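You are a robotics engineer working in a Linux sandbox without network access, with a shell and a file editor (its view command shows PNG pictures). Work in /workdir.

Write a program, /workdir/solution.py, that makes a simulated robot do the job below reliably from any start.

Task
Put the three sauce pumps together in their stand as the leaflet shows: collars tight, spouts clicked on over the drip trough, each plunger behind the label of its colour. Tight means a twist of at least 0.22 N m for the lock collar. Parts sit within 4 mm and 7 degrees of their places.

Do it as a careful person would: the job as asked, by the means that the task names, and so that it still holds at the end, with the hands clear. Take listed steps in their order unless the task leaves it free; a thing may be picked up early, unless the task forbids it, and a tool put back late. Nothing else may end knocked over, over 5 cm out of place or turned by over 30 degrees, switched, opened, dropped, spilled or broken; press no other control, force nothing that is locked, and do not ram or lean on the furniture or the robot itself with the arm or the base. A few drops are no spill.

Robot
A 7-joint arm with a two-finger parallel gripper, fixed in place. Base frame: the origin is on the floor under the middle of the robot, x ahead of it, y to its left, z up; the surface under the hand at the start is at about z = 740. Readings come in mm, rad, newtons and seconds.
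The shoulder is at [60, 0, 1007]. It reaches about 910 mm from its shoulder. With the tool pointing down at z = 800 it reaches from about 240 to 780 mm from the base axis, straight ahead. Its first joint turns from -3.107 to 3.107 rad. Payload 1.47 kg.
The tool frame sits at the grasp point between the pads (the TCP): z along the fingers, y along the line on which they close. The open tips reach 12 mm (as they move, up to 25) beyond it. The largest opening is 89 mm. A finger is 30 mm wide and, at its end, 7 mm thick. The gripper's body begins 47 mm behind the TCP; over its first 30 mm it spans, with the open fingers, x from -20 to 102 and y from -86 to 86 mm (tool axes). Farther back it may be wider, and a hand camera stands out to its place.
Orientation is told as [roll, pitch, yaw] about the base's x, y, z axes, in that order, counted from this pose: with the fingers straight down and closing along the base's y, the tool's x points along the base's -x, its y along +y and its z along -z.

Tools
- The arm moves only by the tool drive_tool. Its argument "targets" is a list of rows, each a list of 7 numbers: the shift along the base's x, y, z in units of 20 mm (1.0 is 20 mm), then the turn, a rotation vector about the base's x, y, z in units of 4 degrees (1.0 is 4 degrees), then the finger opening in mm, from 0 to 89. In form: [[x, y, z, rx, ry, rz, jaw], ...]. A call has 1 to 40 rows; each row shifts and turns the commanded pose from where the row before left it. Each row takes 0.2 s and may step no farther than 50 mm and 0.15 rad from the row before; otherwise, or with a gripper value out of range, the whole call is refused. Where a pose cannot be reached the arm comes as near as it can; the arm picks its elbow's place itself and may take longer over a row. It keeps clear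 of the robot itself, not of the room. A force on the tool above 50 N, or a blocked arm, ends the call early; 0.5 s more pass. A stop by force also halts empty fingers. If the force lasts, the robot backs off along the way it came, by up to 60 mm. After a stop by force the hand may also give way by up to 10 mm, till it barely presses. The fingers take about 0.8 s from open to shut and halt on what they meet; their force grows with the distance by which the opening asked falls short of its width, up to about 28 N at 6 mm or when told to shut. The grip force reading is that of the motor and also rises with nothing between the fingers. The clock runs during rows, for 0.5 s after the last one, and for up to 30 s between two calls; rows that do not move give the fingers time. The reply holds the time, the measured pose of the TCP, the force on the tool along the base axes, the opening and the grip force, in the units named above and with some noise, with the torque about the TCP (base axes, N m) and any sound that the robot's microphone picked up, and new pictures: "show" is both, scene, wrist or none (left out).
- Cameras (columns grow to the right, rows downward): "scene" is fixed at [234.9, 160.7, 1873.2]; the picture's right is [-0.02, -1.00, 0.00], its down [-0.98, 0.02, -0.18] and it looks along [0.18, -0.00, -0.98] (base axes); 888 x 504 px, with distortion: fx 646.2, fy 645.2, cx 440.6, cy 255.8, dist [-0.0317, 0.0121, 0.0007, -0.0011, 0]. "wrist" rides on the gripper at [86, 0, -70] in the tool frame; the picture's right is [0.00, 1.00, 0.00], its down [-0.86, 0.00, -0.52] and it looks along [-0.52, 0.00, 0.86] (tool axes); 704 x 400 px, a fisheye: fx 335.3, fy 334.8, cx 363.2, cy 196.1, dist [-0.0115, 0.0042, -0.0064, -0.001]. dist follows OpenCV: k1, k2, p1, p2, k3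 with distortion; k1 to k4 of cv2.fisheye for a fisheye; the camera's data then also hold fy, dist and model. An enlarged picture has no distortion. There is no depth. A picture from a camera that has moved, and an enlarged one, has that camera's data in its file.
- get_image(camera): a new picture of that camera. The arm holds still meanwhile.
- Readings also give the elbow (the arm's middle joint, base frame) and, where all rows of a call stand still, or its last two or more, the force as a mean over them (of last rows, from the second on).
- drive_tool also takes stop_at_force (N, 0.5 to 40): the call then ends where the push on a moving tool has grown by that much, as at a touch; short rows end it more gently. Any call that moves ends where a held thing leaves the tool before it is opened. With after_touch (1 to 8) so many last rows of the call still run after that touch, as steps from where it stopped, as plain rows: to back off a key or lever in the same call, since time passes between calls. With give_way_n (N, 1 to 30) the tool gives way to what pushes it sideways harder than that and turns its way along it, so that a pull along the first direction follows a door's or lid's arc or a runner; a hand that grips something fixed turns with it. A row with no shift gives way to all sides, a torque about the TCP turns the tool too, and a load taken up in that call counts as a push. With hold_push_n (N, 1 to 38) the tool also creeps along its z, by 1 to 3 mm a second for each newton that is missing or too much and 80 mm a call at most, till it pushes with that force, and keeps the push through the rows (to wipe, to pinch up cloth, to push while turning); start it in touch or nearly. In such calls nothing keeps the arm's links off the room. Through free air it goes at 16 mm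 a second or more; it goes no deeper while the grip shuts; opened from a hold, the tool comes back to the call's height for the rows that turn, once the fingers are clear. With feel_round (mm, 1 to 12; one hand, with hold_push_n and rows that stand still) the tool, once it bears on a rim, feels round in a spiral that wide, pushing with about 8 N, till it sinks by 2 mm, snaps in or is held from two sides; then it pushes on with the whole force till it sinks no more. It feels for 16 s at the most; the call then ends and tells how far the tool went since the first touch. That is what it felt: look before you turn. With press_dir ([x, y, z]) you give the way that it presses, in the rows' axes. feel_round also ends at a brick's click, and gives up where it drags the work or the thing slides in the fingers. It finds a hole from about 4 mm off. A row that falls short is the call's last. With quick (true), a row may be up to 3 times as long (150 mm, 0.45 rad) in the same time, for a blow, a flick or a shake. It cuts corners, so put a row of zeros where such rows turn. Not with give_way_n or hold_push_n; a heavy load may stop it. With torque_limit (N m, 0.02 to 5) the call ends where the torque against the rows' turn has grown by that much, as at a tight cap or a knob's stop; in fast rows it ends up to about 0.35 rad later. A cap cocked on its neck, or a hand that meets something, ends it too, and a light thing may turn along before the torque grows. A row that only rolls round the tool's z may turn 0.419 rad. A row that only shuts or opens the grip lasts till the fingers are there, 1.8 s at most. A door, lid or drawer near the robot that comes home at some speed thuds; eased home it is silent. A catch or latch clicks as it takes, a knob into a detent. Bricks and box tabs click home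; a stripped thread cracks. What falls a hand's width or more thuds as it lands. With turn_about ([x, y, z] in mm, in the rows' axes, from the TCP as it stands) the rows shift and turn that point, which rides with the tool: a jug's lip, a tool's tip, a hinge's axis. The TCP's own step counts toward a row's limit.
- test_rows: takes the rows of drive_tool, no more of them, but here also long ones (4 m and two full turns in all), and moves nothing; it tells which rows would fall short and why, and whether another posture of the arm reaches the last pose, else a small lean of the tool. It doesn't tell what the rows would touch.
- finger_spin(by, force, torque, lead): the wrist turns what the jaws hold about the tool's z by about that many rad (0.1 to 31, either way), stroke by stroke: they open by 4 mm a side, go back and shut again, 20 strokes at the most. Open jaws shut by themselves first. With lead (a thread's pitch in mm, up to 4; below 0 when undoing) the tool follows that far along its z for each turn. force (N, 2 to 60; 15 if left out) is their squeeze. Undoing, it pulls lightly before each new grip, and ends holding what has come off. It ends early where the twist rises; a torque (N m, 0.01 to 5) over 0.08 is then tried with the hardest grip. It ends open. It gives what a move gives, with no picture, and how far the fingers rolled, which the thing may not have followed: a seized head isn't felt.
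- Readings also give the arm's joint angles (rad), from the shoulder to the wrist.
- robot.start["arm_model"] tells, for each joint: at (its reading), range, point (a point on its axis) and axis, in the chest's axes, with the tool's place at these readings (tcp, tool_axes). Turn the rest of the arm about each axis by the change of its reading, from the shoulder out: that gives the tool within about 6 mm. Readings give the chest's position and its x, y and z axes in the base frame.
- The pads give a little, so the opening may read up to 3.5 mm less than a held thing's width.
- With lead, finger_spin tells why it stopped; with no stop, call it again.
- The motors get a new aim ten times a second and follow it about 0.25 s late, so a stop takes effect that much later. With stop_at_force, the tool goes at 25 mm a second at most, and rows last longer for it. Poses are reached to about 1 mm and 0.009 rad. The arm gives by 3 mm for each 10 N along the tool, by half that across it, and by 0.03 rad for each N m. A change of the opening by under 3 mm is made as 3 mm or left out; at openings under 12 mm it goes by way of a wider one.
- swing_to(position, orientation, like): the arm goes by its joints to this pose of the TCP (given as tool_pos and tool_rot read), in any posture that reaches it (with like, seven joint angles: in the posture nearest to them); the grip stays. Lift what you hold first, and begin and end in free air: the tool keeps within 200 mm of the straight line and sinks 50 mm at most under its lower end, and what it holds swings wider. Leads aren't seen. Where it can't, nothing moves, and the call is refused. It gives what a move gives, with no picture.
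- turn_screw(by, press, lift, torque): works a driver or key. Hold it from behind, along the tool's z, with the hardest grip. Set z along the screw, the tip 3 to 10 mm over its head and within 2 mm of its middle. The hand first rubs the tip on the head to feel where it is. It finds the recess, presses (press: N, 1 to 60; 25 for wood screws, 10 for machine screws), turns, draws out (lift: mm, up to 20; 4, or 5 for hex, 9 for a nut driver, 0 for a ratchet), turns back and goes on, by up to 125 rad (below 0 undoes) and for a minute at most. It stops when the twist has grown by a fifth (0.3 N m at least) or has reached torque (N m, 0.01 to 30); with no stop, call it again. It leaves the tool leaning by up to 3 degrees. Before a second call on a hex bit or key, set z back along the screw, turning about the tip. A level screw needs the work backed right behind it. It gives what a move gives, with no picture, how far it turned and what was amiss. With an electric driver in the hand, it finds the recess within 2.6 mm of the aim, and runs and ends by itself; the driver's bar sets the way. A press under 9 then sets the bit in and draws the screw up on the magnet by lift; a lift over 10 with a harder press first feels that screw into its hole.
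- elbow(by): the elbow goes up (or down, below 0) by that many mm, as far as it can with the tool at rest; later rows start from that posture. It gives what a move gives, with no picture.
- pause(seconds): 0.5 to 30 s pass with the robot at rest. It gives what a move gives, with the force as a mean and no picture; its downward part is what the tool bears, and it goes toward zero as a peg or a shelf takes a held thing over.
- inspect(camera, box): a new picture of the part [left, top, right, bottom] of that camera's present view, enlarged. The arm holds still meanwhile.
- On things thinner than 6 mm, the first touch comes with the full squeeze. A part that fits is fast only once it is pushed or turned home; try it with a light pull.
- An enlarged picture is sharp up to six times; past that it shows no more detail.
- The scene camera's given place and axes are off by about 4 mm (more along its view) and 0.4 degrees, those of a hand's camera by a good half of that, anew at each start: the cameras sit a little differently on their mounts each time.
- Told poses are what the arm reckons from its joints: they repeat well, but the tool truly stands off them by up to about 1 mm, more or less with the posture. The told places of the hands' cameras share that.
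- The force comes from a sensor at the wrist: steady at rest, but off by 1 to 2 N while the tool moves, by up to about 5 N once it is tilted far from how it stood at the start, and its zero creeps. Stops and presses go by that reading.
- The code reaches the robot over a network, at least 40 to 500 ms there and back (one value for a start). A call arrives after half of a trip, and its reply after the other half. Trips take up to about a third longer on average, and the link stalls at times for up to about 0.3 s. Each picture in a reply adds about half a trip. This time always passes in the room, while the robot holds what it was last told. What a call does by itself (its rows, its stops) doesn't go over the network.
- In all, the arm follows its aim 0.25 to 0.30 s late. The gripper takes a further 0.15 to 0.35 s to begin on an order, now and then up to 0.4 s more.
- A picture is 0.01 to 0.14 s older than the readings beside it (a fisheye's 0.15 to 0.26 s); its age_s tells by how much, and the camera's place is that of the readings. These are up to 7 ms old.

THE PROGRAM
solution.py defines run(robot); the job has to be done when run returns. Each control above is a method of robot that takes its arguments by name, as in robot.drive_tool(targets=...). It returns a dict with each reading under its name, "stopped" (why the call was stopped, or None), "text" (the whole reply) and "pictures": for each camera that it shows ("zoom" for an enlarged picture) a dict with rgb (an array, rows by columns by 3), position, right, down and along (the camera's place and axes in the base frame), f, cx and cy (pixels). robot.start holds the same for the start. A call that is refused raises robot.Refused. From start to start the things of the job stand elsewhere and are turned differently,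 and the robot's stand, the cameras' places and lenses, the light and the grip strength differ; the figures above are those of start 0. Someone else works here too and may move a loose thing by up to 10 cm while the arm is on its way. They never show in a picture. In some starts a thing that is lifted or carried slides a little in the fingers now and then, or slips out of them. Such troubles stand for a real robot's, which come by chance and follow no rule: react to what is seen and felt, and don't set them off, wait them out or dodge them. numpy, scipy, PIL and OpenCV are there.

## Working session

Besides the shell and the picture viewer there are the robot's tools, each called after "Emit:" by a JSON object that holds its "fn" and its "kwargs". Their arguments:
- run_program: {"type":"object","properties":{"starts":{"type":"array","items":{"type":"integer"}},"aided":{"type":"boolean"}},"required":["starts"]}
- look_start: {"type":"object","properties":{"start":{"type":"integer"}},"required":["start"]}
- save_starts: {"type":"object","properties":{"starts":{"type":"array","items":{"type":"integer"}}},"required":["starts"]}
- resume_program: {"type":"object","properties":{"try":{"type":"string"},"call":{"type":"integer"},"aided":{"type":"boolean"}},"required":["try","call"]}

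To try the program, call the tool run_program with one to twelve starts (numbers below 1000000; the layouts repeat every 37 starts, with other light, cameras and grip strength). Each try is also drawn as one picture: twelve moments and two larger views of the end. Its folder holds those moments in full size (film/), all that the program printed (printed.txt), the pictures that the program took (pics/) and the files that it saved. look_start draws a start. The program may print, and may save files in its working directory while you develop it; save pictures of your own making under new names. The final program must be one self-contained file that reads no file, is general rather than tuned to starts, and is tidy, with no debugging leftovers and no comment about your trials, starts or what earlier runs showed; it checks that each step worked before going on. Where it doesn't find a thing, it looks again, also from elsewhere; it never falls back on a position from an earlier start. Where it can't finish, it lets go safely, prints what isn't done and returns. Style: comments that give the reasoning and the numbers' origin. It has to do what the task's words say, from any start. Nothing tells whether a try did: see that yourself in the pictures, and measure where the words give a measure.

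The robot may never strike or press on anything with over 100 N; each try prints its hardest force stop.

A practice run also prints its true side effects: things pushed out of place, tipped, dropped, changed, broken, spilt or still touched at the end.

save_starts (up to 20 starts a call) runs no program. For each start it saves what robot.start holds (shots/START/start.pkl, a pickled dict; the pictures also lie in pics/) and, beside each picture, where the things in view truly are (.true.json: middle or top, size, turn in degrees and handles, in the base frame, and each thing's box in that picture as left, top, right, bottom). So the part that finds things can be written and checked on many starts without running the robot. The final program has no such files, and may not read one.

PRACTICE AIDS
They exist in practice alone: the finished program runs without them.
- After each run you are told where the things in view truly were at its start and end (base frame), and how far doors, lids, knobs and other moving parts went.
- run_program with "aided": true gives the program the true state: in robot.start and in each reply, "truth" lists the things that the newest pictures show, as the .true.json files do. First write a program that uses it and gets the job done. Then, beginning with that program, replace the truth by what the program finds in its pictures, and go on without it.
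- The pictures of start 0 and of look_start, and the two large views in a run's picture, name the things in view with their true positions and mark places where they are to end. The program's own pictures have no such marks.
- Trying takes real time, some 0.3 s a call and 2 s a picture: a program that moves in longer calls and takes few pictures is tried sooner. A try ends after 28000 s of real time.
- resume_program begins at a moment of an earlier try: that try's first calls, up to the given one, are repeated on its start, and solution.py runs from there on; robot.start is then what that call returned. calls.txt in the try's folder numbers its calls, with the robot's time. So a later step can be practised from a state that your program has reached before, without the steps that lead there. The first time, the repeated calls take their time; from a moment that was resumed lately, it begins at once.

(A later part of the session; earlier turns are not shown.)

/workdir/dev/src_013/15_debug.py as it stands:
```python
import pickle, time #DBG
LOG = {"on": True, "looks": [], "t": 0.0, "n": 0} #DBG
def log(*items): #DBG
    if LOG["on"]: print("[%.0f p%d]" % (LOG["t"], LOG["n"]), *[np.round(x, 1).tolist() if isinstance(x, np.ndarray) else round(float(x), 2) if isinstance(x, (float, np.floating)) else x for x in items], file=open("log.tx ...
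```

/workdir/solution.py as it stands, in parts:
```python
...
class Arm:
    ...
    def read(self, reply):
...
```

```bash
cd /workdir; ls; wc -l src/*.py; cat src/*.py > solution.py; python3 -c "import ast;ast.parse(open('solution.py').read())"; cat src/15_debug.py
```

```text
dev
pics
runs
shots
solution.py
src
start0
tmp
   143 src/10_geometry.py
    47 src/15_debug.py
   276 src/20_shapes.py
   170 src/30_vision.py
   139 src/35_search.py
   394 src/40_world.py
   149 src/50_arm.py
   422 src/55_plan.py
   174 src/60_worker.py
   463 src/70_job.py
  2377 total
import pickle, time #DBG
LOG = {"on": True, "looks": [], "t": 0.0, "n": 0, "skip": set(), "loose": False, "drop": 0.0, "armed": None, "only": None} #DBG
def log(*items): #DBG
    if LOG["on"]: print("[%.0f p%d]" % (LOG["t"], LOG["n"]), *[np.round(x, 1).tolist() if isinstance(x, np.ndarray) else round(float(x), 2) if isinstance(x, (float, np.floating)) else x for x in items], file=open("log.txt", "a") if LOG["on"] is True else None, flush=True) #DBG
def keep_look(self): #DBG
    LOG["n"] += 1 #DBG
    LOG["looks"].append(dict(tool=self.arm.T, jaw=self.arm.width, fix=self.fix, white=self.world.white, table=self.world.table, truth=LOG.get("truth"), things=[(t.shape.name, t.T, t.colour, t.seat is not None, t is self.world.held) for t in self.world.things])) #DBG
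    pickle.dump(LOG["looks"], open("looks.pkl", "wb")) #DBG
class Dropper: #DBG
    def __init__(self, robot): #DBG
        self.robot = robot #DBG
    def __getattr__(self, name): #DBG
        return getattr(self.robot, name) #DBG
    def inspect(self, **k): #DBG
        reply = self.robot.inspect(**k); LOG["truth"] = reply.get("truth"); return reply #DBG
    def drive_tool(self, targets, **k): #DBG
        n = LOG["armed"] #DBG
        if n is None or k: return self.robot.drive_tool(targets=targets, **k) #DBG
        if n >= len(targets): #DBG
            LOG["armed"] -= len(targets); return self.robot.drive_tool(targets=targets, **k) #DBG
        LOG["armed"] = None; jaw = targets[0][6] #DBG
        tail = (targets[n:n + 3] + [[0.0] * 7] * 3)[:3] #DBG
        self.robot.drive_tool(targets=targets[:n] + [r[:6] + [min(89.0, jaw + 30)] for r in tail][:40 - n]) #DBG
        self.robot.drive_tool(targets=[[0.0] * 6 + [min(89.0, jaw + 30)]] * 2) #DBG
        reply = dict(self.robot.drive_tool(targets=[[0.0] * 6 + [jaw]] * 3)); reply["stopped"] = "DROPPED: left the tool" #DBG
        return reply #DBG
def dev_robot(robot): #DBG
    if "truth" not in robot.start: return robot #DBG
    LOG.update(DEV); LOG["rng"] = np.random.default_rng(int(abs(robot.start["pictures"]["scene"]["position"][0]) * 1000) + DEV["seed"]); LOG["dropped"] = {} #DBG
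    return Dropper(robot) #DBG
def arm_drop(job, thing): #DBG
    LOG["armed"] = None #DBG
    if LOG["drop"] and job.errand.seat.final: #DBG
        key = thing.shape.name, len([t for t in job.world.of(thing.shape) if t.seat]) #DBG
        if key not in LOG["dropped"] and (LOG["only"] is None or thing.shape.name in LOG["only"]): #DBG
            LOG["dropped"][key] = True #DBG
            if LOG["rng"].random() < LOG["drop"]: LOG["armed"] = int(LOG["rng"].integers(0, 20)); log("will drop at row", LOG["armed"]) #DBG
def dev_work(job): #DBG
    while LOG["drop"]: #DBG
        try: return job.work() #DBG
        except Stuck as reason: #DBG
            if "time is up" in str(reason): return #DBG
            log("STUCK, skipping", reason); job.withdraw(); job.setbacks = 0; job.suspects = []; LOG["armed"] = None #DBG
            seats = job.open_seats() #DBG
            if not seats: return #DBG
            LOG["skip"].add(seats[0].shape.name); COUNTS[seats[0].shape] = len(job.world.of(seats[0].shape)) #DBG
DEV = {"drop": 0.4, "loose": True, "seed": 2, "tilt": True} #DBG
```

```bash
cd /workdir; cat src/70_job.py
```

```text
# ---------------------------------------------------------------------------------------------
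# The job.
# ---------------------------------------------------------------------------------------------

# The leaflet's steps: the part, what it goes on, where its foot comes to rest there, and how far it
# goes in or over. A collar first rests on the start of its thread.
STEPS = [(TROUGH, STAND, [(-85, 0, 8)], 4),
         (JAR, STAND, [(35, y, 8) for y in BAYS], 30),
         (LID, JAR, [(0, 0, 102.5)], 8),
         (BARREL, LID, [(NECK, 0, -84)], 112),
         (COLLAR, LID, [(NECK, 0, 25.7)], 19),
         (SPOUT, LID, [(PORT, 0, 15.5)], 9),
         (PLUNGER, BARREL, [(0, 0, 80.5)], 50)]
THREAD = 6.5        # how far a collar goes down its thread, in two turns
TWIST = 0.3         # N m: a third over the 0.22 that counts as tight
PATIENCE = 14       # setbacks and new grips in a row, with no part put in


class Stuck(Exception):
    """The job cannot be finished; the message says why."""


class Job(Worker):
    def __init__(self, robot):
        super().__init__(robot)
        self.planner = self.labels = None
        self.errand = None              # the plan for the held part; without one it is put down
        self.suspects = []              # places that need a new look
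        self.setbacks = 0
        self.checked = False            # whether the stand has been looked over since the last change

    # ----- what is where -----

    def get_ready(self):
        """Find the stand, true the camera on it, read its labels and find the rest."""
        for first in (-84, -70, -77):
            views = self.look_over(first)
            self.world = world = World(views)
            world.survey(self.charts(views), (STAND, LEAFLET))
            near = world.of(STAND) and self.calibrate(world.of(STAND)[0], views)
            if near:
                break
        else:
            raise Stuck("the stand is not to be seen")
        world.things = world.of(STAND)
        hues = [hue(world.colours(apply(world.things[0].T, points), near)) for points in LABELS]
        self.labels = [list(COLOURS)[rank] for rank in np.argsort(np.argsort(hues))]
        log("labels", self.labels, np.array(hues) * 10) #DBG
        self.planner = Planner(self.arm.chain, world)
        self.search(world.survey(self.charts(views)))

    def open_seats(self):
        """The empty seats of the first step that is not complete."""
        for shape, under, places, depth in STEPS:
            if shape.name in LOG["skip"]: continue #DBG
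            taken = [t.seat.T for t in self.world.of(shape) if t.seat]
            seats = [Seat(shape, base, pose(p), depth, final=True)
                     for base in self.world.of(under) if base.seat or under is STAND for p in places]
            seats = [s for s in seats if all(norm((s.T - T)[:3, 3]) > 1 for T in taken)]
            for seat in seats if shape is PLUNGER else ():
                y = apply(inv(self.world.of(STAND)[0].T), seat.T[:3, 3])[1]
                seat.colour = self.labels[np.abs(y - np.array(BAYS)).argmin()]
            if seats:
                return seats
        return []

    def sits(self, thing, seat, views, least):
        """Whether the pictures show the part in the seat; None if they do not show the seat. The
        bounds allow for a jar's play in its bay and for the error of a single picture."""
        seen = self.world.judge(thing.shape, seat.T, views, 2.5, 2.5, 2.5, but=[thing])
        off = seen.middle - apply(seat.T, thing.shape.middle)
        log("sits?", thing.name, seen.score, off, angle(seen.T[:3, 2], Z), wrap(heading(seen.T[:3, 0]) - heading(seat.T[:3, 0]))) #DBG
        if not seen.points:
            return None
        if seen.score < least or np.abs(off).max() > 5 or angle(seen.T[:3, 2], Z) > 5:
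            return False
        if thing.shape is JAR:
            self.world.move(thing, levelled(seen.T, seat.T[2, 3]))
        return True

    def examine(self, place):
        """Bring what is known round a place up to date, and give the doubtful sightings there."""
        world, views, gone = self.world, self.look_at(place), []
        if not views:
            return []
        charts = [Chart(view, world.white, place, 200) for view in views]
        steady, stand = world.follow_stand(charts), world.of(STAND)[0]
        if not steady and norm(place - stand.middle) > 1:
            self.suspects.append(stand.middle)
        for thing in [t for t in world.loose() if charts[0].covers(t.middle)]:
            seen = world.refine(thing, views)
            least = DOUBTFUL if thing.examined else PLAIN
            if seen.points and (seen.score < least or norm((thing.middle - place)[:2]) < 40):
                log("gone?", thing.name, thing.middle, seen.score) #DBG
                gone.append(thing)
        for thing in world.things if steady else ():
            # The collar hides its barrel and holds it down.
            covered = any(t.seat and t.seat.base is thing.seat.base for t in world.of(COLLAR)
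                          if thing.shape is BARREL and thing.seat)
            if thing.seat and not thing.fast and not covered and world.stack(thing) == [thing]:
                if self.sits(thing, thing.seat, views, DOUBTFUL) is False:
                    gone.append(thing)
        for thing in gone:
            world.forget(thing)
        # A part may have dropped right into a seat. A spout does not show whether it has clicked.
        for seat in self.open_seats():
            thing = Thing(seat.shape, seat.T)
            if seat.shape in world.missing() and seat.shape is not SPOUT:
                if self.sits(thing, seat, views, PLAIN):
                    world.add(thing, views)
                    thing.seat = seat if thing.colour == seat.colour else None
        doubtful = []
        for shape in world.missing():
            hints = [t.T for t in gone + self.open_seats() if t.shape is shape]
            doubtful += world.scour(shape, charts, hints)
        log("examined", place, "missing", [s.name for s in world.missing()], time.process_time()) #DBG
        return [(seen, views) for seen in doubtful]

    def search(self, leads=(), doubtful=(), seen_at=()):
        """Find the missing parts: at the best leads from near, and all over the bench from far.
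        What is still missing then is taken to be where a look from near suggested it most."""
        world, doubtful, seen_at = self.world, list(doubtful), list(seen_at)
        for first in (-70, -84, None):
            places = [(seen.worth, seen.middle, [seen.shape])
                      for seen in (*leads, *(seen for seen, _ in doubtful))]
            # Among the holders a fallen part hardly shows from far. That makes the tray as good as
            # a weak lead, and the other places where the work goes on a little less so.
            places += [(3.5 if t.shape is TRAY else 2.0, t.middle, COUNTS) for t in world.of(STAND, *MATS)]
            most = len(seen_at) + 3
            for _, place, shapes in sorted(places, key=lambda item: -item[0]):
                new = all(norm((place - old)[:2]) > 70 for old in seen_at)
                if new and len(seen_at) < most and any(s in shapes for s in world.missing()):
                    log("lead", [s.name for s in shapes][0], place, _) #DBG
                    seen_at.append(place)
                    doubtful += self.examine(place)
            if world.missing() and first:
                leads = world.survey(self.charts(self.look_over(first)))
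        for seen, views in sorted(doubtful, key=lambda item: -item[0].worth):
            world.admit([seen], views, DOUBTFUL)

    # ----- taking -----

    def confirm(self, thing, views, close):
        """See that the part is as it was thought to be and, from afar, that its neighbours are."""
        world, before = self.world, Thing(thing.shape, thing.T)
        seen = world.refine(thing, views)
        log("refined", thing.name, seen.score, thing.middle, thing.middle - before.middle, angle(thing.T[:3, 2], Z)) #DBG
        if (seen.points or close) and seen.score < (DOUBTFUL if thing.examined else PLAIN):
            world.letdowns.append(before)
            raise Trouble(f"the {thing.name} is not as it was seen before", thing.middle)
        for other in () if close else world.loose():
            if 0 < norm(other.middle - thing.middle) < 150 and not other.examined:
                if world.refine(other, views).refuted:
                    other.examined = True
                    raise Trouble(f"the {other.name} is not where it was", other.middle)

    def fetch(self, plan):
        """Take up a part, after a look from above it and one from close by."""
        arm, thing, views = self.arm, plan.thing, []
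        try:
            for close in (False, True):
                ready = plan.take @ pose(-BACK * Z)
                if close:
                    self.approach(ready, plan.jaw)
                else:
                    self.go(shifted(ready, HIGH * Z), plan.jaw, down=False)
                views.append(self.look(thing.skin if close else None))
                self.confirm(thing, views, close)
                plan = self.planner.revise(plan)
            self.approach(plan.take @ pose(-BACK * Z), plan.jaw)
            self.reach(plan.take, plan.jaw, thing)
            arm.grip(plan.grip.width - 10)
            log("gripped", arm.p - plan.take[:3, 3], arm.width, arm.force) #DBG
            # The pads give by up to 3.5 mm.
            if not max(plan.grip.width - 4, 0.8) < arm.width < plan.grip.width + 2.5:
                self.world.letdowns.append(Thing(thing.shape, thing.T))
                self.let_go(plan.jaw)
                raise Trouble(f"the fingers did not close on the {thing.name}", thing.middle)
        except Trouble:
            self.planner.failures.append(plan.take)
            raise
        self.world.held, self.grip, self.errand = thing, plan.grip, plan
        thing.seat, thing.hemmed = None, False
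        arm_drop(self, thing) #DBG
        self.move([shifted(arm.T, 20 * Z)], stride=5, stop_at_force=14)

    def approach(self, ready, jaw):
        """Go to a pose: straight if it is about under the hand, and else by way of a safe height."""
        arm = self.arm
        if norm((ready - arm.T)[:2, 3]) > 15 or norm((ready - arm.T)[:3, :3]) > 0.2:
            return self.go(ready, jaw)
        arm.jaw = jaw
        self.move([ready], stride=10, rest=1, stop_at_force=7)

    def reach(self, stance, jaw, thing):
        """Slide the open fingers round the part."""
        arm = self.arm
        self.drive([stance], stride=5, stop_at_force=4)
        short = norm(arm.p - stance[:3, 3])
        if short > (3 if arm.stopped else 6):
            self.let_go(jaw)
            raise Trouble(f"the fingers stopped {short:.0f} mm short of the {thing.name}", thing.middle)
        if not arm.stopped:
            arm.settle(stance)

    # ----- leaving -----

    def see_load(self, view):
        """Measure how the part sits in the fingers. They fix it along the line on which they close;
        it can have slid along the pads, and turned about that line."""
        thing, tool = self.world.held, self.arm.T
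        shape, frame = thing.shape, tool @ pose((tip(self.grip.width) - 8) * Z)
        sag, flat = -unit(tool[2, :3] * [1, 0, 1]), 4.0 if self.grip.width < 12 else 1.0

        def sighted(slide, spin, play):
            start = frame @ pose(slide, turn(Y, spin)) @ inv(frame) @ thing.T
            slack = [1.5 * play, 1.0, 1.5 * play, flat, play ** 2, 0.6 * flat]
            T, support = fit(shape, start, [view], slack, 1.5 + play, frame=frame)
            # It is more likely to be as it was gripped, where the picture leaves that open.
            doubt = min(0.012 * np.abs(apply(T, shape.skin) - thing.skin).max(), 0.13)
            return Sighting(shape, T, support.mean() / shape.par - doubt, len(support))

        sightings = [sighted(0 * sag, 0, 1.0)] + [sighted(d, 0, 2.5) for d in (6 * sag, -7 * X, 7 * X)]
        if max(seen.score for seen in sightings) < 0.8:
            sightings += [sighted(slide * sag, spin, 2.5) for slide in (-6, 0, 6, 13)
                          for spin in (0, -10, 10, -22, 22, -36, 36)]
        seen = max(sightings, key=lambda seen: seen.score * min(seen.points / max(sightings[0].points, 1), 1) ** 0.3)
        d = inv(frame) @ seen.T @ inv(thing.T) @ frame #DBG
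        log("load", thing.name, sightings[0].score, seen.score, d[:3, 3], np.degrees(rotvec(d[:3, :3]))) #DBG
        if seen.score > DOUBTFUL:
            thing.T, self.grip = seen.T, Grip(inv(seen.T) @ tool, self.grip.width)
        view.hand += thing.solids
        return seen.score > DOUBTFUL

    def see_base(self, base, view):
        """Measure where the thing stands that the part goes on. A jar has 4 mm of play in its bay,
        and what sits on it goes along."""
        world, lowest = self.world, base
        while lowest.seat and lowest.seat.base.seat:
            lowest = lowest.seat.base
        seen = world.judge(base.shape, base.T, [view], 3.0, 0.5, 0.2, but=[base])
        log("base", base.name, seen.score, (seen.T - base.T)[:3, 3], wrap(heading(seen.T[:3, 0]) - heading(base.T[:3, 0]))) #DBG
        if seen.refuted and not base.examined:
            base.examined = True
            raise Trouble(f"the {base.name} is not where it was", base.middle)
        if seen.score > (PLAIN if base.shape in FIXTURES else DOUBTFUL):
            # It stays level and at its height, so that the errors of such fits do not add up.
            change = seen.T @ inv(base.T) if base.shape.period else pose(seen.middle - base.middle)
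            world.move(lowest, levelled(change @ lowest.T, lowest.T[2, 3]))

    def line_up(self, plan):
        """Bring the held part over its seat and sight both in one picture. Gives the tool's pose
        with the part in the seat, and the opening with which to let go there."""
        thing, seat = plan.thing, plan.seat
        for _ in range(4):
            # A lid hides the jar under it, so it is held back from the camera's side.
            aside = -unit(plan.leave[:3, 0] * [1, 1, 0]) * (70 if seat.base.shape is JAR else 0)
            self.go(shifted(plan.leave, (seat.depth + 22) * Z + aside), down=False)
            small = seat.base.shape not in FIXTURES
            view = self.look(np.vstack([thing.skin, seat.base.skin]) if small else None)
            if not self.see_load(view) and seat.final and not thing.examined:
                thing.examined = True
                raise Trouble(f"the {thing.name} is not in the fingers as it should be")
            if LOG.get("tilt") and thing.shape is SPOUT and seat.final and not hasattr(thing, "bent"): thing.bent = LOG["rng"].choice([-10, -7, -4, 4, 7, 10]); log("bent", float(thing.bent)) #DBG
            if getattr(thing, "bent", 0) and seat.final: self.grip = Grip(pose(R=turn(Y, thing.bent)) @ self.grip.G, self.grip.width) #DBG
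            if seat.depth:
                self.see_base(seat.base, view)
            stances = self.planner.stances(thing, seat.T, [self.grip], plan.leave, room=-1.0)
            before, (_, plan.leave, jaw) = plan.leave, stances.best(0)
            if plan.leave is None:
                raise Trouble(f"the {thing.name} cannot be put there as it is held")
            if norm((plan.leave - before)[:3, 3]) < 15 and norm((plan.leave - before)[:3, :3]) < 0.15:
                return plan.leave, jaw
        raise Trouble(f"the {thing.name} keeps sliding in the fingers")

    def lower(self, stance, seat, feel):
        """Go down till the load bears, and give how far above the stance that is. The last rows
        are short for a soft touch. A firmer push gets a part past a chamfer."""
        arm, bottom = self.arm, shifted(stance, -10 * Z)
        if seat.depth < 10 or self.drive([shifted(stance, 8 * Z)], stride=5, stop_at_force=5):
            self.drive([bottom], stride=2, stop_at_force=5)
        if seat.depth and arm.p[2] > stance[2, 3] + 4:
            log("firmer", arm.p - stance[:3, 3], arm.force) #DBG
            if feel:
                self.drive([], rest=10, hold_push_n=8, feel_round=4, press_dir=[0, 0, -1])
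                log("felt", arm.p - stance[:3, 3], arm.force) #DBG
            self.drive([shifted(arm.T, (bottom[2, 3] - arm.p[2]) * Z)], stride=4, stop_at_force=9)
        log("lowered", arm.p - stance[:3, 3], arm.force) #DBG
        return arm.p[2] - stance[2, 3]

    def click(self, seat):
        """Push a spout on till it is heard to snap; push fits take 6 to 24 N. It has to go on
        straight, so if it resists it is rocked about the line on which it can turn in the fingers."""
        arm, pivot = self.arm, pose(seat.T[:3, 3] + 5 * Z)
        upright = arm.T
        for force, tilt in ((12, 0), (19, 0), (21, 6), (21, -6), (21, 12), (21, -12), (27, 0)):
            if "snap" not in arm.heard and force > 19:
                rocked = pivot @ pose(R=turn(upright[:3, 1], tilt)) @ inv(pivot) @ upright
                self.drive([shifted(rocked, 1.5 * Z)], stride=2, rest=1)
            if "snap" not in arm.heard:
                self.drive([shifted(arm.T, -18 * Z)], stride=2, stop_at_force=force)
                log("pushed", force, tilt, arm.p - upright[:3, 3], arm.heard) #DBG
        return "snap" in arm.heard

    def deliver(self, plan):
        """Carry the held part to its seat and lower it in by feel."""
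        arm, world, thing, seat = self.arm, self.world, plan.thing, plan.seat
        for attempt in range(3):
            stance, jaw = self.line_up(plan)
            above = shifted(stance, (seat.depth + 6) * Z)
            self.move([shifted(above, max(arm.p[2] - above[2, 3], 0) * Z)], stride=20)
            if seat.depth:
                self.move([above], stride=5, rest=1, stop_at_force=7)
            elif not self.drive([above], stride=5, rest=1, stop_at_force=5):
                break                   # it bears on something, and is looked at there
            arm.settle(above)
            arm.heard = ""
            high = self.lower(stance, seat, feel=attempt > 0)
            if not seat.depth:
                break
            if -7 < high < 5.5 and (thing.shape is not SPOUT or self.click(seat)):
                break
            self.move([shifted(arm.T, (above[2, 3] - arm.p[2]) * Z)], stride=5, stop_at_force=14)
        else:
            raise Trouble(f"the {thing.name} does not go home", seat.T[:3, 3])
        thing.T, thing.seat = seat.T, seat if seat.final else None
        thing.fast, thing.examined, self.checked = seat.final and thing.shape is SPOUT, False, False
        self.let_go(jaw)
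        views = [self.look(thing.skin)]
        if not seat.final:
            self.setbacks, thing.moves = self.setbacks + 1, thing.moves + 1
            if world.refine(thing, views).score < SURE:
                self.suspects.append(thing.middle)
        elif not self.sits(thing, seat, views, DOUBTFUL) and not thing.fast:
            self.suspects.append(thing.middle)

    def put_down(self):
        """A plan for laying the held part down as it is held, as upright as can be."""
        thing = self.world.held
        places = self.planner.resting_places(thing)
        # If the fingers reach out beyond the part, it has to be let go a little above the mat.
        for gap in (0, 6, 12, 20):
            seats = [Seat(thing.shape, p.base, shifted(p.offset, gap * Z), p.depth) for p in places]
            stances = [self.planner.stances(thing, seat.T, [self.grip]) for seat in seats]
            plans = [Plan(thing, seat, ways, ways) for seat, ways in zip(seats, stances)]
            if any(plan.cost < np.inf for plan in plans):
                return min(plans, key=lambda plan: plan.cost - 10 * plan.seat.T[2, 2])
        raise Stuck(f"there is no place to put the {thing.name} down")

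    def tighten(self, collar):
        """Screw a collar down, with the hand upright on the neck's axis."""
        arm, seat = self.arm, collar.seat
        grip = Grip(pose((0, 0, 4.5 + tip(45.6)), DOWN), 45.6)
        collar.T = shifted(seat.T, -THREAD * min(collar.turned / 12.6, 1) * Z)
        stances = self.planner.stances(collar, collar.T, [grip], arm.T @ pose(BACK * Z))
        _, stance, jaw = stances.best(0)
        if stance is None:
            raise Trouble("there is no room to turn the collar", collar.middle)
        self.approach(stance @ pose(-BACK * Z), jaw)
        self.reach(stance, jaw, collar)
        arm.stopped = ""
        while collar.turned < 30 and not arm.stopped:
            reply = arm.read(self.robot.finger_spin(by=16, force=15, torque=TWIST, lead=2.8))
            collar.turned += reply["fingers rolled"]
        log("spun", collar.turned, arm.p - stance[:3, 3], arm.stopped) #DBG
        # The thread has two turns. A collar that binds long before that is cocked on its neck, and
        # one that never binds has not caught. Either is undone, and then put on anew.
        collar.fast = "torque" in arm.stopped and collar.turned > 9
        if collar.fast:
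            collar.T = shifted(seat.T, -THREAD * Z)
            return self.let_go(arm.width)
        arm.read(self.robot.finger_spin(by=-min(collar.turned + 3, 16), force=15, lead=-2.8))
        collar.seat, collar.turned = None, 0.0
        self.let_go(jaw)
        raise Trouble("the collar did not screw down as it should")

    # ----- the whole -----

    def step(self):
        """Do the next thing; False if nothing is left."""
        world, seats = self.world, self.open_seats()
        slack = [t for t in world.of(COLLAR) if t.seat and not t.fast]
        if LOG["loose"]: slack = [] #DBG
        things = [t for t in world.loose() if seats and t.shape is seats[0].shape]
        if world.held:
            plan = self.errand or self.put_down()
            try:
                self.deliver(plan)
            except Trouble:
                if world.held and plan.leave is not None:
                    self.planner.failures.append(plan.leave)
                raise
        elif self.suspects:
            place = self.suspects.pop()
            self.search(doubtful=self.examine(place), seen_at=[place])
        elif slack:
            self.tighten(slack[0])
        elif things:
            self.fetch(self.planner.choose(things, seats))
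        elif seats:
            self.search()
            if seats[0].shape in world.missing() and len(self.open_seats()) == len(seats):
                if not any(t.shape is seats[0].shape for t in world.loose()):
                    raise Stuck(f"a {seats[0].shape.name} is not to be found")
        elif not self.checked:
            self.suspects, self.checked = [world.of(STAND)[0].middle], True
        else:
            return False
        return True

    def work(self):
        best = 0
        while self.setbacks < PATIENCE:
            if LOG["t"] > LOG.get("cap", 2500) or time.process_time() > LOG.get("cpu", 1500): raise Stuck("time is up") #DBG
            try:
                if self.planner is None:
                    self.get_ready()
                if not self.step():
                    return
            except (Trouble, self.robot.Refused) as trouble:
                log("TROUBLE", trouble) #DBG
                print(f"Trying again: {trouble}.")
                self.errand, self.setbacks = None, self.setbacks + 1
                if getattr(trouble, "place", None) is not None and self.planner:
                    self.suspects.append(trouble.place)
            progress = sum(bool(t.seat) + t.fast for t in self.world.things)
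            if progress > best:
                best, self.setbacks = progress, 0
        raise Stuck("too many attempts have failed")

    def withdraw(self):
        """Lower what is held till it bears on something, let go, and leave the hand clear."""
        arm = self.arm
        if self.world.held:
            arm.drive([shifted(arm.T, (TABLE - arm.p[2]) * Z)], stride=5, stop_at_force=4)
            self.world.held = None
            arm.grip(arm.width + 2 * GAPS[0])
            arm.drive([arm.T @ pose(-BACK * Z)], stride=5, stop_at_force=7)
        if arm.p[2] < TABLE + 280:
            arm.drive([shifted(arm.T, (TABLE + 280 - arm.p[2]) * Z)], stride=10, stop_at_force=10)

    def undone(self):
        for shape, *_ in STEPS:
            done = [t for t in self.world.of(shape) if t.seat and (t.fast or shape not in (COLLAR, SPOUT))]
            if len(done) < COUNTS[shape]:
                yield f"{shape.name} ({len(done)} of {COUNTS[shape]} in place)"


def run(robot):
    robot = dev_robot(robot) #DBG
    job = Job(robot)
    dev_work(job) #DBG
    try:
        job.work()
        print("The three pumps are put together.")
    except Stuck as reason:
        log("STUCK", reason) #DBG
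        print(f"Stopping, as {reason}. Not done: {', '.join(job.undone())}.")
    finally:
        job.withdraw()
        log("END", time.process_time()) #DBG
```

```bash
cd /workdir; cat src/50_arm.py src/60_worker.py
```

```text
# ---------------------------------------------------------------------------------------------
# The arm: reach, and moves.
# ---------------------------------------------------------------------------------------------

class Trouble(Exception):
    """A step did not go as it should. The message says how, and `place` where to look again."""

    def __init__(self, message, place=None):
        super().__init__(message)
        self.place = place


def rodrigues(vectors):
    return Rotation.from_rotvec(vectors).as_matrix()


class Chain:
    """The arm's joints as robot.start describes them, for many poses at a time."""

    def __init__(self, start):
        model = start["arm_model"]
        chest = pose(start["chest position"], np.array(start["chest axes"]).T)
        self.at, self.range = np.array(model["at"]), np.array(model["range"])
        self.points = apply(chest, model["point"])
        self.axes = unit(np.array(model["axis"]) @ chest[:3, :3].T)
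        axes = Rotation.from_matrix(np.array(model["tool_axes"]).T).as_matrix()
        self.tool = chest @ pose(model["tcp"], axes)
        self.shoulder = self.points[1]

    def forward(self, q):
        """Tool poses, and each joint's point and axis."""
        T = np.tile(np.eye(4), (len(q), 1, 1))
        points, axes = np.zeros((2, len(q), 7, 3))
        for j, (point, axis) in enumerate(zip(self.points, self.axes)):
            points[:, j], axes[:, j] = T[:, :3, :3] @ point + T[:, :3, 3], T[:, :3, :3] @ axis
            step = np.tile(np.eye(4), (len(q), 1, 1))
            step[:, :3, :3] = rodrigues((q[:, j:j + 1] - self.at[j]) * axis)
            step[:, :3, 3] = point - step[:, :3, :3] @ point
            T = T @ step
        return T @ self.tool, points, axes

    def split(self, T):
        """Tool poses as the arm feels them: distance and bearing from the shoulder, and twist.

        At twist 0 the camera points away from the robot and the last joint is in the middle of its
        range; it cannot pass the camera by the robot's side, at 180 degrees."""
        out, M = T[..., :2, 3] - self.shoulder[:2], T[..., :3, :3] @ DOWN
        bearing = heading(out.T)
        yaw = heading([M[..., 0, 0] + M[..., 1, 1], M[..., 1, 0] - M[..., 0, 1]])
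        return norm(out, axis=-1), bearing, wrap(yaw + 180 - bearing)

    def join(self, radius, bearing, z, twist=0.0, tilt=(0, 0, 0)):
        """The pose with these; the tilt is a rotation vector in axes that turn with the bearing."""
        R = turn(Z, bearing)
        return pose(R @ (radius, 0, z) + self.shoulder * [1, 1, 0],
                    R @ turn(tilt) @ turn(Z, twist + 180) @ DOWN)

    def solve(self, poses):
        """Joint angles with the elbow up, whether they will do, and the joints' points."""
        poses = np.array(poses)
        q = np.tile([0, 0.2, 0, 1.9, 0, 1.0, 0], (len(poses), 1))
        _, bearing, twist = self.split(poses)
        q[:, 0], q[:, 6] = rad(bearing), -rad(twist)
        free = [0, 1, 3, 4, 5, 6]
        for _ in range(24):
            T, points, axes = self.forward(q)
            turned = Rotation.from_matrix(poses[:, :3, :3] @ T[:, :3, :3].transpose(0, 2, 1))
            error = np.hstack([poses[:, :3, 3] - T[:, :3, 3], 200 * turned.as_rotvec()])
            J = np.concatenate([np.cross(axes, T[:, None, :3, 3] - points), 200 * axes], 2)[:, free]
            step = np.linalg.solve(J @ J.transpose(0, 2, 1) + 30 * np.eye(6), J @ error[..., None])
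            q[:, free] += step[..., 0] / np.maximum(1, np.abs(step).max(1) / 0.4)
        # The margins leave room for corrections. The elbow is straight at about 0.4 rad and swings
        # aside near its fold, and the wrist whirls round where it is straight, at 0 rad.
        fine = (norm(error, axis=1) < 1.5) & (q[:, 3] > 0.65) & (q[:, 3] < 2.85) & (q[:, 5] > 0.2)
        fine &= ((q > self.range[:, 0] + 0.15) & (q < self.range[:, 1] - 0.15)).all(1)
        return q, fine, points


class Arm:
    """Moves the tool and keeps the latest readings."""

    def __init__(self, robot):
        self.robot, self.chain = robot, Chain(robot.start)
        self.jaw, self.heard = OPEN, ""
        self.read(robot.start)

    def read(self, reply):
        self.T = pose(reply["tool_pos"], Rotation.from_euler("xyz", reply["tool_rot"]).as_matrix() @ DOWN)
        self.width, self.force = reply["grip_width"], np.array(reply["force"])
        self.joints, self.elbow = np.array(reply["joint angles"]), np.array(reply["elbow"])
        self.stopped = reply["stopped"] or ""
        self.heard += " ".join(line for line in reply["text"].split("\n") if line.startswith("heard"))
        LOG["t"] = reply["t"] #DBG
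        if self.stopped or "heard" in reply["text"]: log("  arm", self.p, self.width, self.force, (self.stopped or "")[:70], [x for x in reply["text"].split("\n") if "heard" in x]) #DBG
        return reply

    @property
    def p(self):
        return self.T[:3, 3]

    def rows(self, poses, stride):
        """Rows through the poses: at most `stride` mm and, within the tool's limit, 7 degrees each."""
        rows, last = [], self.T
        for T in poses:
            shift, spin = T[:3, 3] - last[:3, 3], rotvec(T[:3, :3] @ last[:3, :3].T)
            n = int(max(1, np.ceil(norm(shift) / stride), np.ceil(norm(spin) / rad(7))))
            rows += [[*(shift / n / 20), *(np.degrees(spin) / n / 4), self.jaw]] * n
            last = T
        return [[float(value) for value in row] for row in rows]

    def drive(self, poses, stride=40.0, rest=0, **options):
        """Go through the poses and rest for so many rows; False if the call was stopped."""
        rows = self.rows(poses, stride) + [[0.0] * 6 + [float(self.jaw)]] * rest
        for first in range(0, len(rows), 40):
            self.read(self.robot.drive_tool(targets=rows[first:first + 40], **options))
            if self.stopped:
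                return False
        return True

    def settle(self, T):
        """Poses are reached to about 1 mm; correct what is left by the reading."""
        for _ in range(3):
            if norm(T[:3, 3] - self.p) < 0.25 and norm(rotvec(T[:3, :3] @ self.T[:3, :3].T)) < 0.004:
                break
            self.drive([T], rest=1)

    def grip(self, jaw):
        self.jaw = float(np.clip(jaw, 0, OPEN))
        self.drive([], rest=3)

    @property
    def flipped(self):
        """Where the wrist is nearly straight it can go over the other way, and then reaches less."""
        return self.joints[5] < 0 and abs(self.joints[4]) > np.pi / 2

    def swing_to(self, T):
        """Go by the joints to this pose, in the usual posture."""
        turns = Rotation.from_matrix(T[:3, :3] @ DOWN).as_euler("xyz")
        self.read(self.robot.swing_to(position=T[:3, 3].tolist(), orientation=turns.tolist(),
                                      like=self.chain.solve([T])[0][0].tolist()))

    def raise_elbow(self):
        """The arm lets its elbow drift aside, which uses up the last joint's range and brings the
        forearm down among the things."""
        _, fine, points = self.chain.solve([self.T])
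        if fine[0] and norm(points[0, 3] - self.elbow) > 60 and not self.flipped:
            self.read(self.robot.elbow(by=200))



# ---------------------------------------------------------------------------------------------
# Moving about the bench, and looking.
# ---------------------------------------------------------------------------------------------

def levelled(T, z):
    """The pose set upright at this height."""
    return pose((*T[:2, 3], z), turn(Z, heading(T[:3, 0])))


def true_camera(T, near, far):
    """From views of the stand, which is near pose T: how well they can be made to agree, the
    stand's pose then, and the error of the camera on its mount. The hand has been turned over the
    stand for the near views. That turns the error too, which tells it from one of the stand's."""
    for view in near:
        view.camera = view.told
    # The error can be 8 mm, which is too much for one fit; each view alone gives a first guess.
    starts = [T @ pose(d) for d in spots([-6, 0, 6], [-6, 0, 6], 0)]
    alone = [max((fit(STAND, start, [view], [4, 4, 4, 0.4, 0.4, 1], 4.0) for start in starts),
                 key=lambda fitted: fitted[1].mean())[0] for view in near]
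    effects = np.vstack([np.column_stack([X, Y, -view.told[:3, :3]]) for view in near])
    places = np.concatenate([seen[:3, 3] - TABLE * Z for seen in alone])
    x, y, *error = np.linalg.lstsq(effects, places, rcond=None)[0]
    for view in near + far:
        view.camera = view.told @ pose(error)
    T, support = fit(STAND, levelled(pose((x, y, 0), alone[0][:3, :3]), TABLE), near + far,
                     [4, 4, 0.5, 0.2, 0.2, 2], mount=[2.5, 2.5, 4, 0.3, 0.3, 0.3])
    F = inv(near[0].told) @ near[0].camera; log("stand", T[:3, 3], heading(T[:3, 0]), support.mean(), "first", np.array(error), "fix", F[:3, 3], np.degrees(rotvec(F[:3, :3])) * 10) #DBG
    return support.mean(), T, inv(near[0].told) @ near[0].camera


class Worker:
    def __init__(self, robot):
        self.robot, self.arm, self.fix = robot, Arm(robot), pose()
        self.lens = View(robot.start["pictures"]["wrist"], pose())
        self.world = World([View(robot.start["pictures"]["scene"], pose())])
        self.grip = None                # how the held part is held
        self.room = 18.0                # that is kept round the hand and its load on the way

    # ----- moving -----

    def drive(self, poses, **options):
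        """Drive, and see that the load is still there; False if the call was stopped."""
        arm, thing = self.arm, self.world.held
        done = arm.drive(poses, **options)
        if thing:
            thing.T = arm.T @ inv(self.grip.G)
            # The fingers are told to shut 10 mm further than the part lets them. On a thin wall
            # that shows too little, but the robot feels it go.
            if arm.width < arm.jaw + 1.5 and (arm.jaw or "left the tool" in arm.stopped):
                self.world.held = None
                self.world.forget(thing)
                raise Trouble(f"the {thing.name} slipped out of the fingers", thing.middle)
            if abs(arm.width - self.grip.width) > 4.5:
                self.grip = Grip(self.grip.G, arm.width)
                raise Trouble(f"the {thing.name} has twisted in the fingers")
        return done

    def move(self, poses, **options):
        """A move that should meet nothing; False if the arm fell short of its end."""
        arm = self.arm
        if not self.drive(poses, **options):
            self.room = min(self.room + 12, 45)
            raise Trouble(f"a move ended early ({arm.stopped})", arm.p)
        return not len(poses) or norm(poses[-1][:3, 3] - arm.p) < 10

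    def go(self, goal, jaw=None, down=True, again=True):
        """Go up, over to the goal and, if wanted, gently down to it."""
        arm, thing = self.arm, self.world.held
        if arm.flipped:
            log("  flipped", arm.joints) #DBG
            self.move([shifted(arm.T, max(TABLE + 400 - arm.p[2], 0) * Z)], stride=20, rest=1)
            arm.swing_to(arm.chain.join(480, arm.chain.split(arm.T)[1], TABLE + 420))
        balls = np.vstack([hand_balls(arm.width), hand_balls(jaw or arm.width)[:FINGER_BALLS]])
        balls = np.vstack([balls, (0, 0, -247, 125)])       # the wrist, whichever way it is turned
        if thing:
            load = apply(inv(self.grip.G), thing.shape.skin)
            balls = np.vstack([balls, np.insert(load, 3, 0.0, axis=1)])
        # A load is carried low, just clear of the cloths on the table. An empty hand clears all
        # loose things, wherever they may have been put since they were seen.
        floor = TABLE + (60 if thing else 150)
        way = route(arm, goal, balls, self.world.solids(), self.room, floor)
        if way[0][2, 3] > arm.p[2] + 5:
            self.move(way[:1], stride=20)
        arm.raise_elbow()
        arm.jaw = jaw or arm.jaw
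        there = self.move(way[1:], rest=1)
        if arm.flipped and again:
            return self.go(goal, jaw, down, again=False)
        arm.raise_elbow()
        if not there and not self.move(way[-1:], stride=10, rest=1, stop_at_force=7):
            log("  short", arm.p - way[-1][:3, 3], arm.joints * 10, arm.chain.solve(way[-1:])[0] * 10) #DBG
            raise Trouble("the arm does not reach there")
        if down and arm.p[2] > goal[2, 3] + 2:
            self.move([goal], stride=10, rest=1, stop_at_force=7)

    def let_go(self, jaw):
        self.world.held = None
        self.arm.grip(jaw)
        self.move([self.arm.T @ pose(-BACK * Z)], stride=12, rest=1)

    # ----- looking -----

    def look(self, points=None):
        """An enlarged picture from the hand: of these points, or as wide as a square one gets."""
        frame = np.array(self.lens.rgb.shape[1::-1])
        size, centre = frame[1] - 8, self.lens.centre
        if points is not None:
            pixels = np.clip(self.lens.project(points, self.arm.T @ CAMERA), 0, frame)
            size = np.clip(np.ptp(pixels, axis=0).max() + 40, 160, size)
            centre = (pixels.min(0) + pixels.max(0)) / 2
        corner = np.clip(centre - size / 2, 0, frame - size)
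        reply = self.robot.inspect(camera="wrist", box=[int(v) for v in (*corner, *corner + int(size))])
        keep_look(self) #DBG
        return View(reply["pictures"]["zoom"], self.fix, self.arm.T, self.arm.width)

    def look_over(self, first):
        """Pictures straight down on the whole bench from 530 mm above it, from this bearing on.
        Tilting the hand by 31 degrees makes its camera look straight down."""
        chain, views = self.arm.chain, []
        bearings = [b for b in range(first, 99, 28)
                    if self.world.inside(chain.join(520, b, TABLE)[:3, 3]) > -80]
        for bearing in sorted(bearings, reverse=bool(chain.split(self.arm.T)[1] > np.mean(bearings))):
            self.go(chain.join(500, bearing, TABLE + 456, tilt=(0, rad(-31), 0)), OPEN)
            views.append(self.look())
        return views

    def look_at(self, place):
        """Pictures of a place from 350 mm, from three sides as far as the arm reaches them."""
        chain, solids, views = self.arm.chain, self.world.solids(), []
        column = np.linspace([*place[:2], TABLE], [*place[:2], TABLE + 200], 11)
        top = max([TABLE + 40] + [min(s.top, TABLE + 200) for s in solids if s.distance(column).min() < 60])
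        centre = np.array([*place[:2], (TABLE + top) / 2])
        around = centre + spots([-50, 0, 50], [-50, 0, 50], 0)
        around = around[distance(solids, around) > 0]
        bearing = chain.split(pose(centre))[1]
        for side in (-60, 180, 60):
            tools, costs = [], []
            for way, lean in itertools.product((0, -30, 30), (18, 9, 28, 40)):
                out = turn(Z, bearing + side + way) @ turn(Y, lean) @ Z
                unseen = hidden(solids, around, centre + 350 * out, 0).sum()
                for twist in range(-120, 121, 30):
                    axes = turn(Z, bearing + twist + 180) @ DOWN @ CAMERA[:3, :3]
                    tools.append(pose(centre + 350 * out, swing(axes[:, 2], -out) @ axes) @ inv(CAMERA))
                    costs.append(unseen + abs(way) / 30 + abs(lean - 18) / 10 + abs(twist) / 90
                                 + angle(tools[-1][:3, 2], -Z) / 30)
            room = clearances(solids, carried(np.array(tools), hand_balls(OPEN))).min(0)
            fine = chain.solve(tools)[1] & (room > self.room + 5)
            if fine.any():
                self.go(tools[np.where(fine, costs, np.inf).argmin()], OPEN)
                views.append(self.look())
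        return views

    def charts(self, views):
        return [Chart(view, self.world.white, view.eye, 440) for view in views]

    def calibrate(self, stand, far):
        """True the hand's camera on the stand, and give the pictures from near; None if the stand
        does not bear them out."""
        radius, bearing, _ = self.arm.chain.split(stand.T)
        near = []
        for twist in (100, 0, -100):
            self.go(self.arm.chain.join(radius, bearing, TABLE + 260, twist))
            near.append(self.look())
        # From far, the stand may have been taken to be one bay further along.
        guesses = [true_camera(levelled(stand.T, TABLE) @ pose(y * Y), near, far) for y in BAYS]
        _, stand.T, fix = max(guesses, key=lambda guess: guess[0])
        for view in near + far:
            view.camera = view.told @ fix
        if self.world.judge(STAND, stand.T, near, 1.0, 0.5, 0.2, but=[stand]).score < SURE:
            return None
        self.fix = fix
        return near
```

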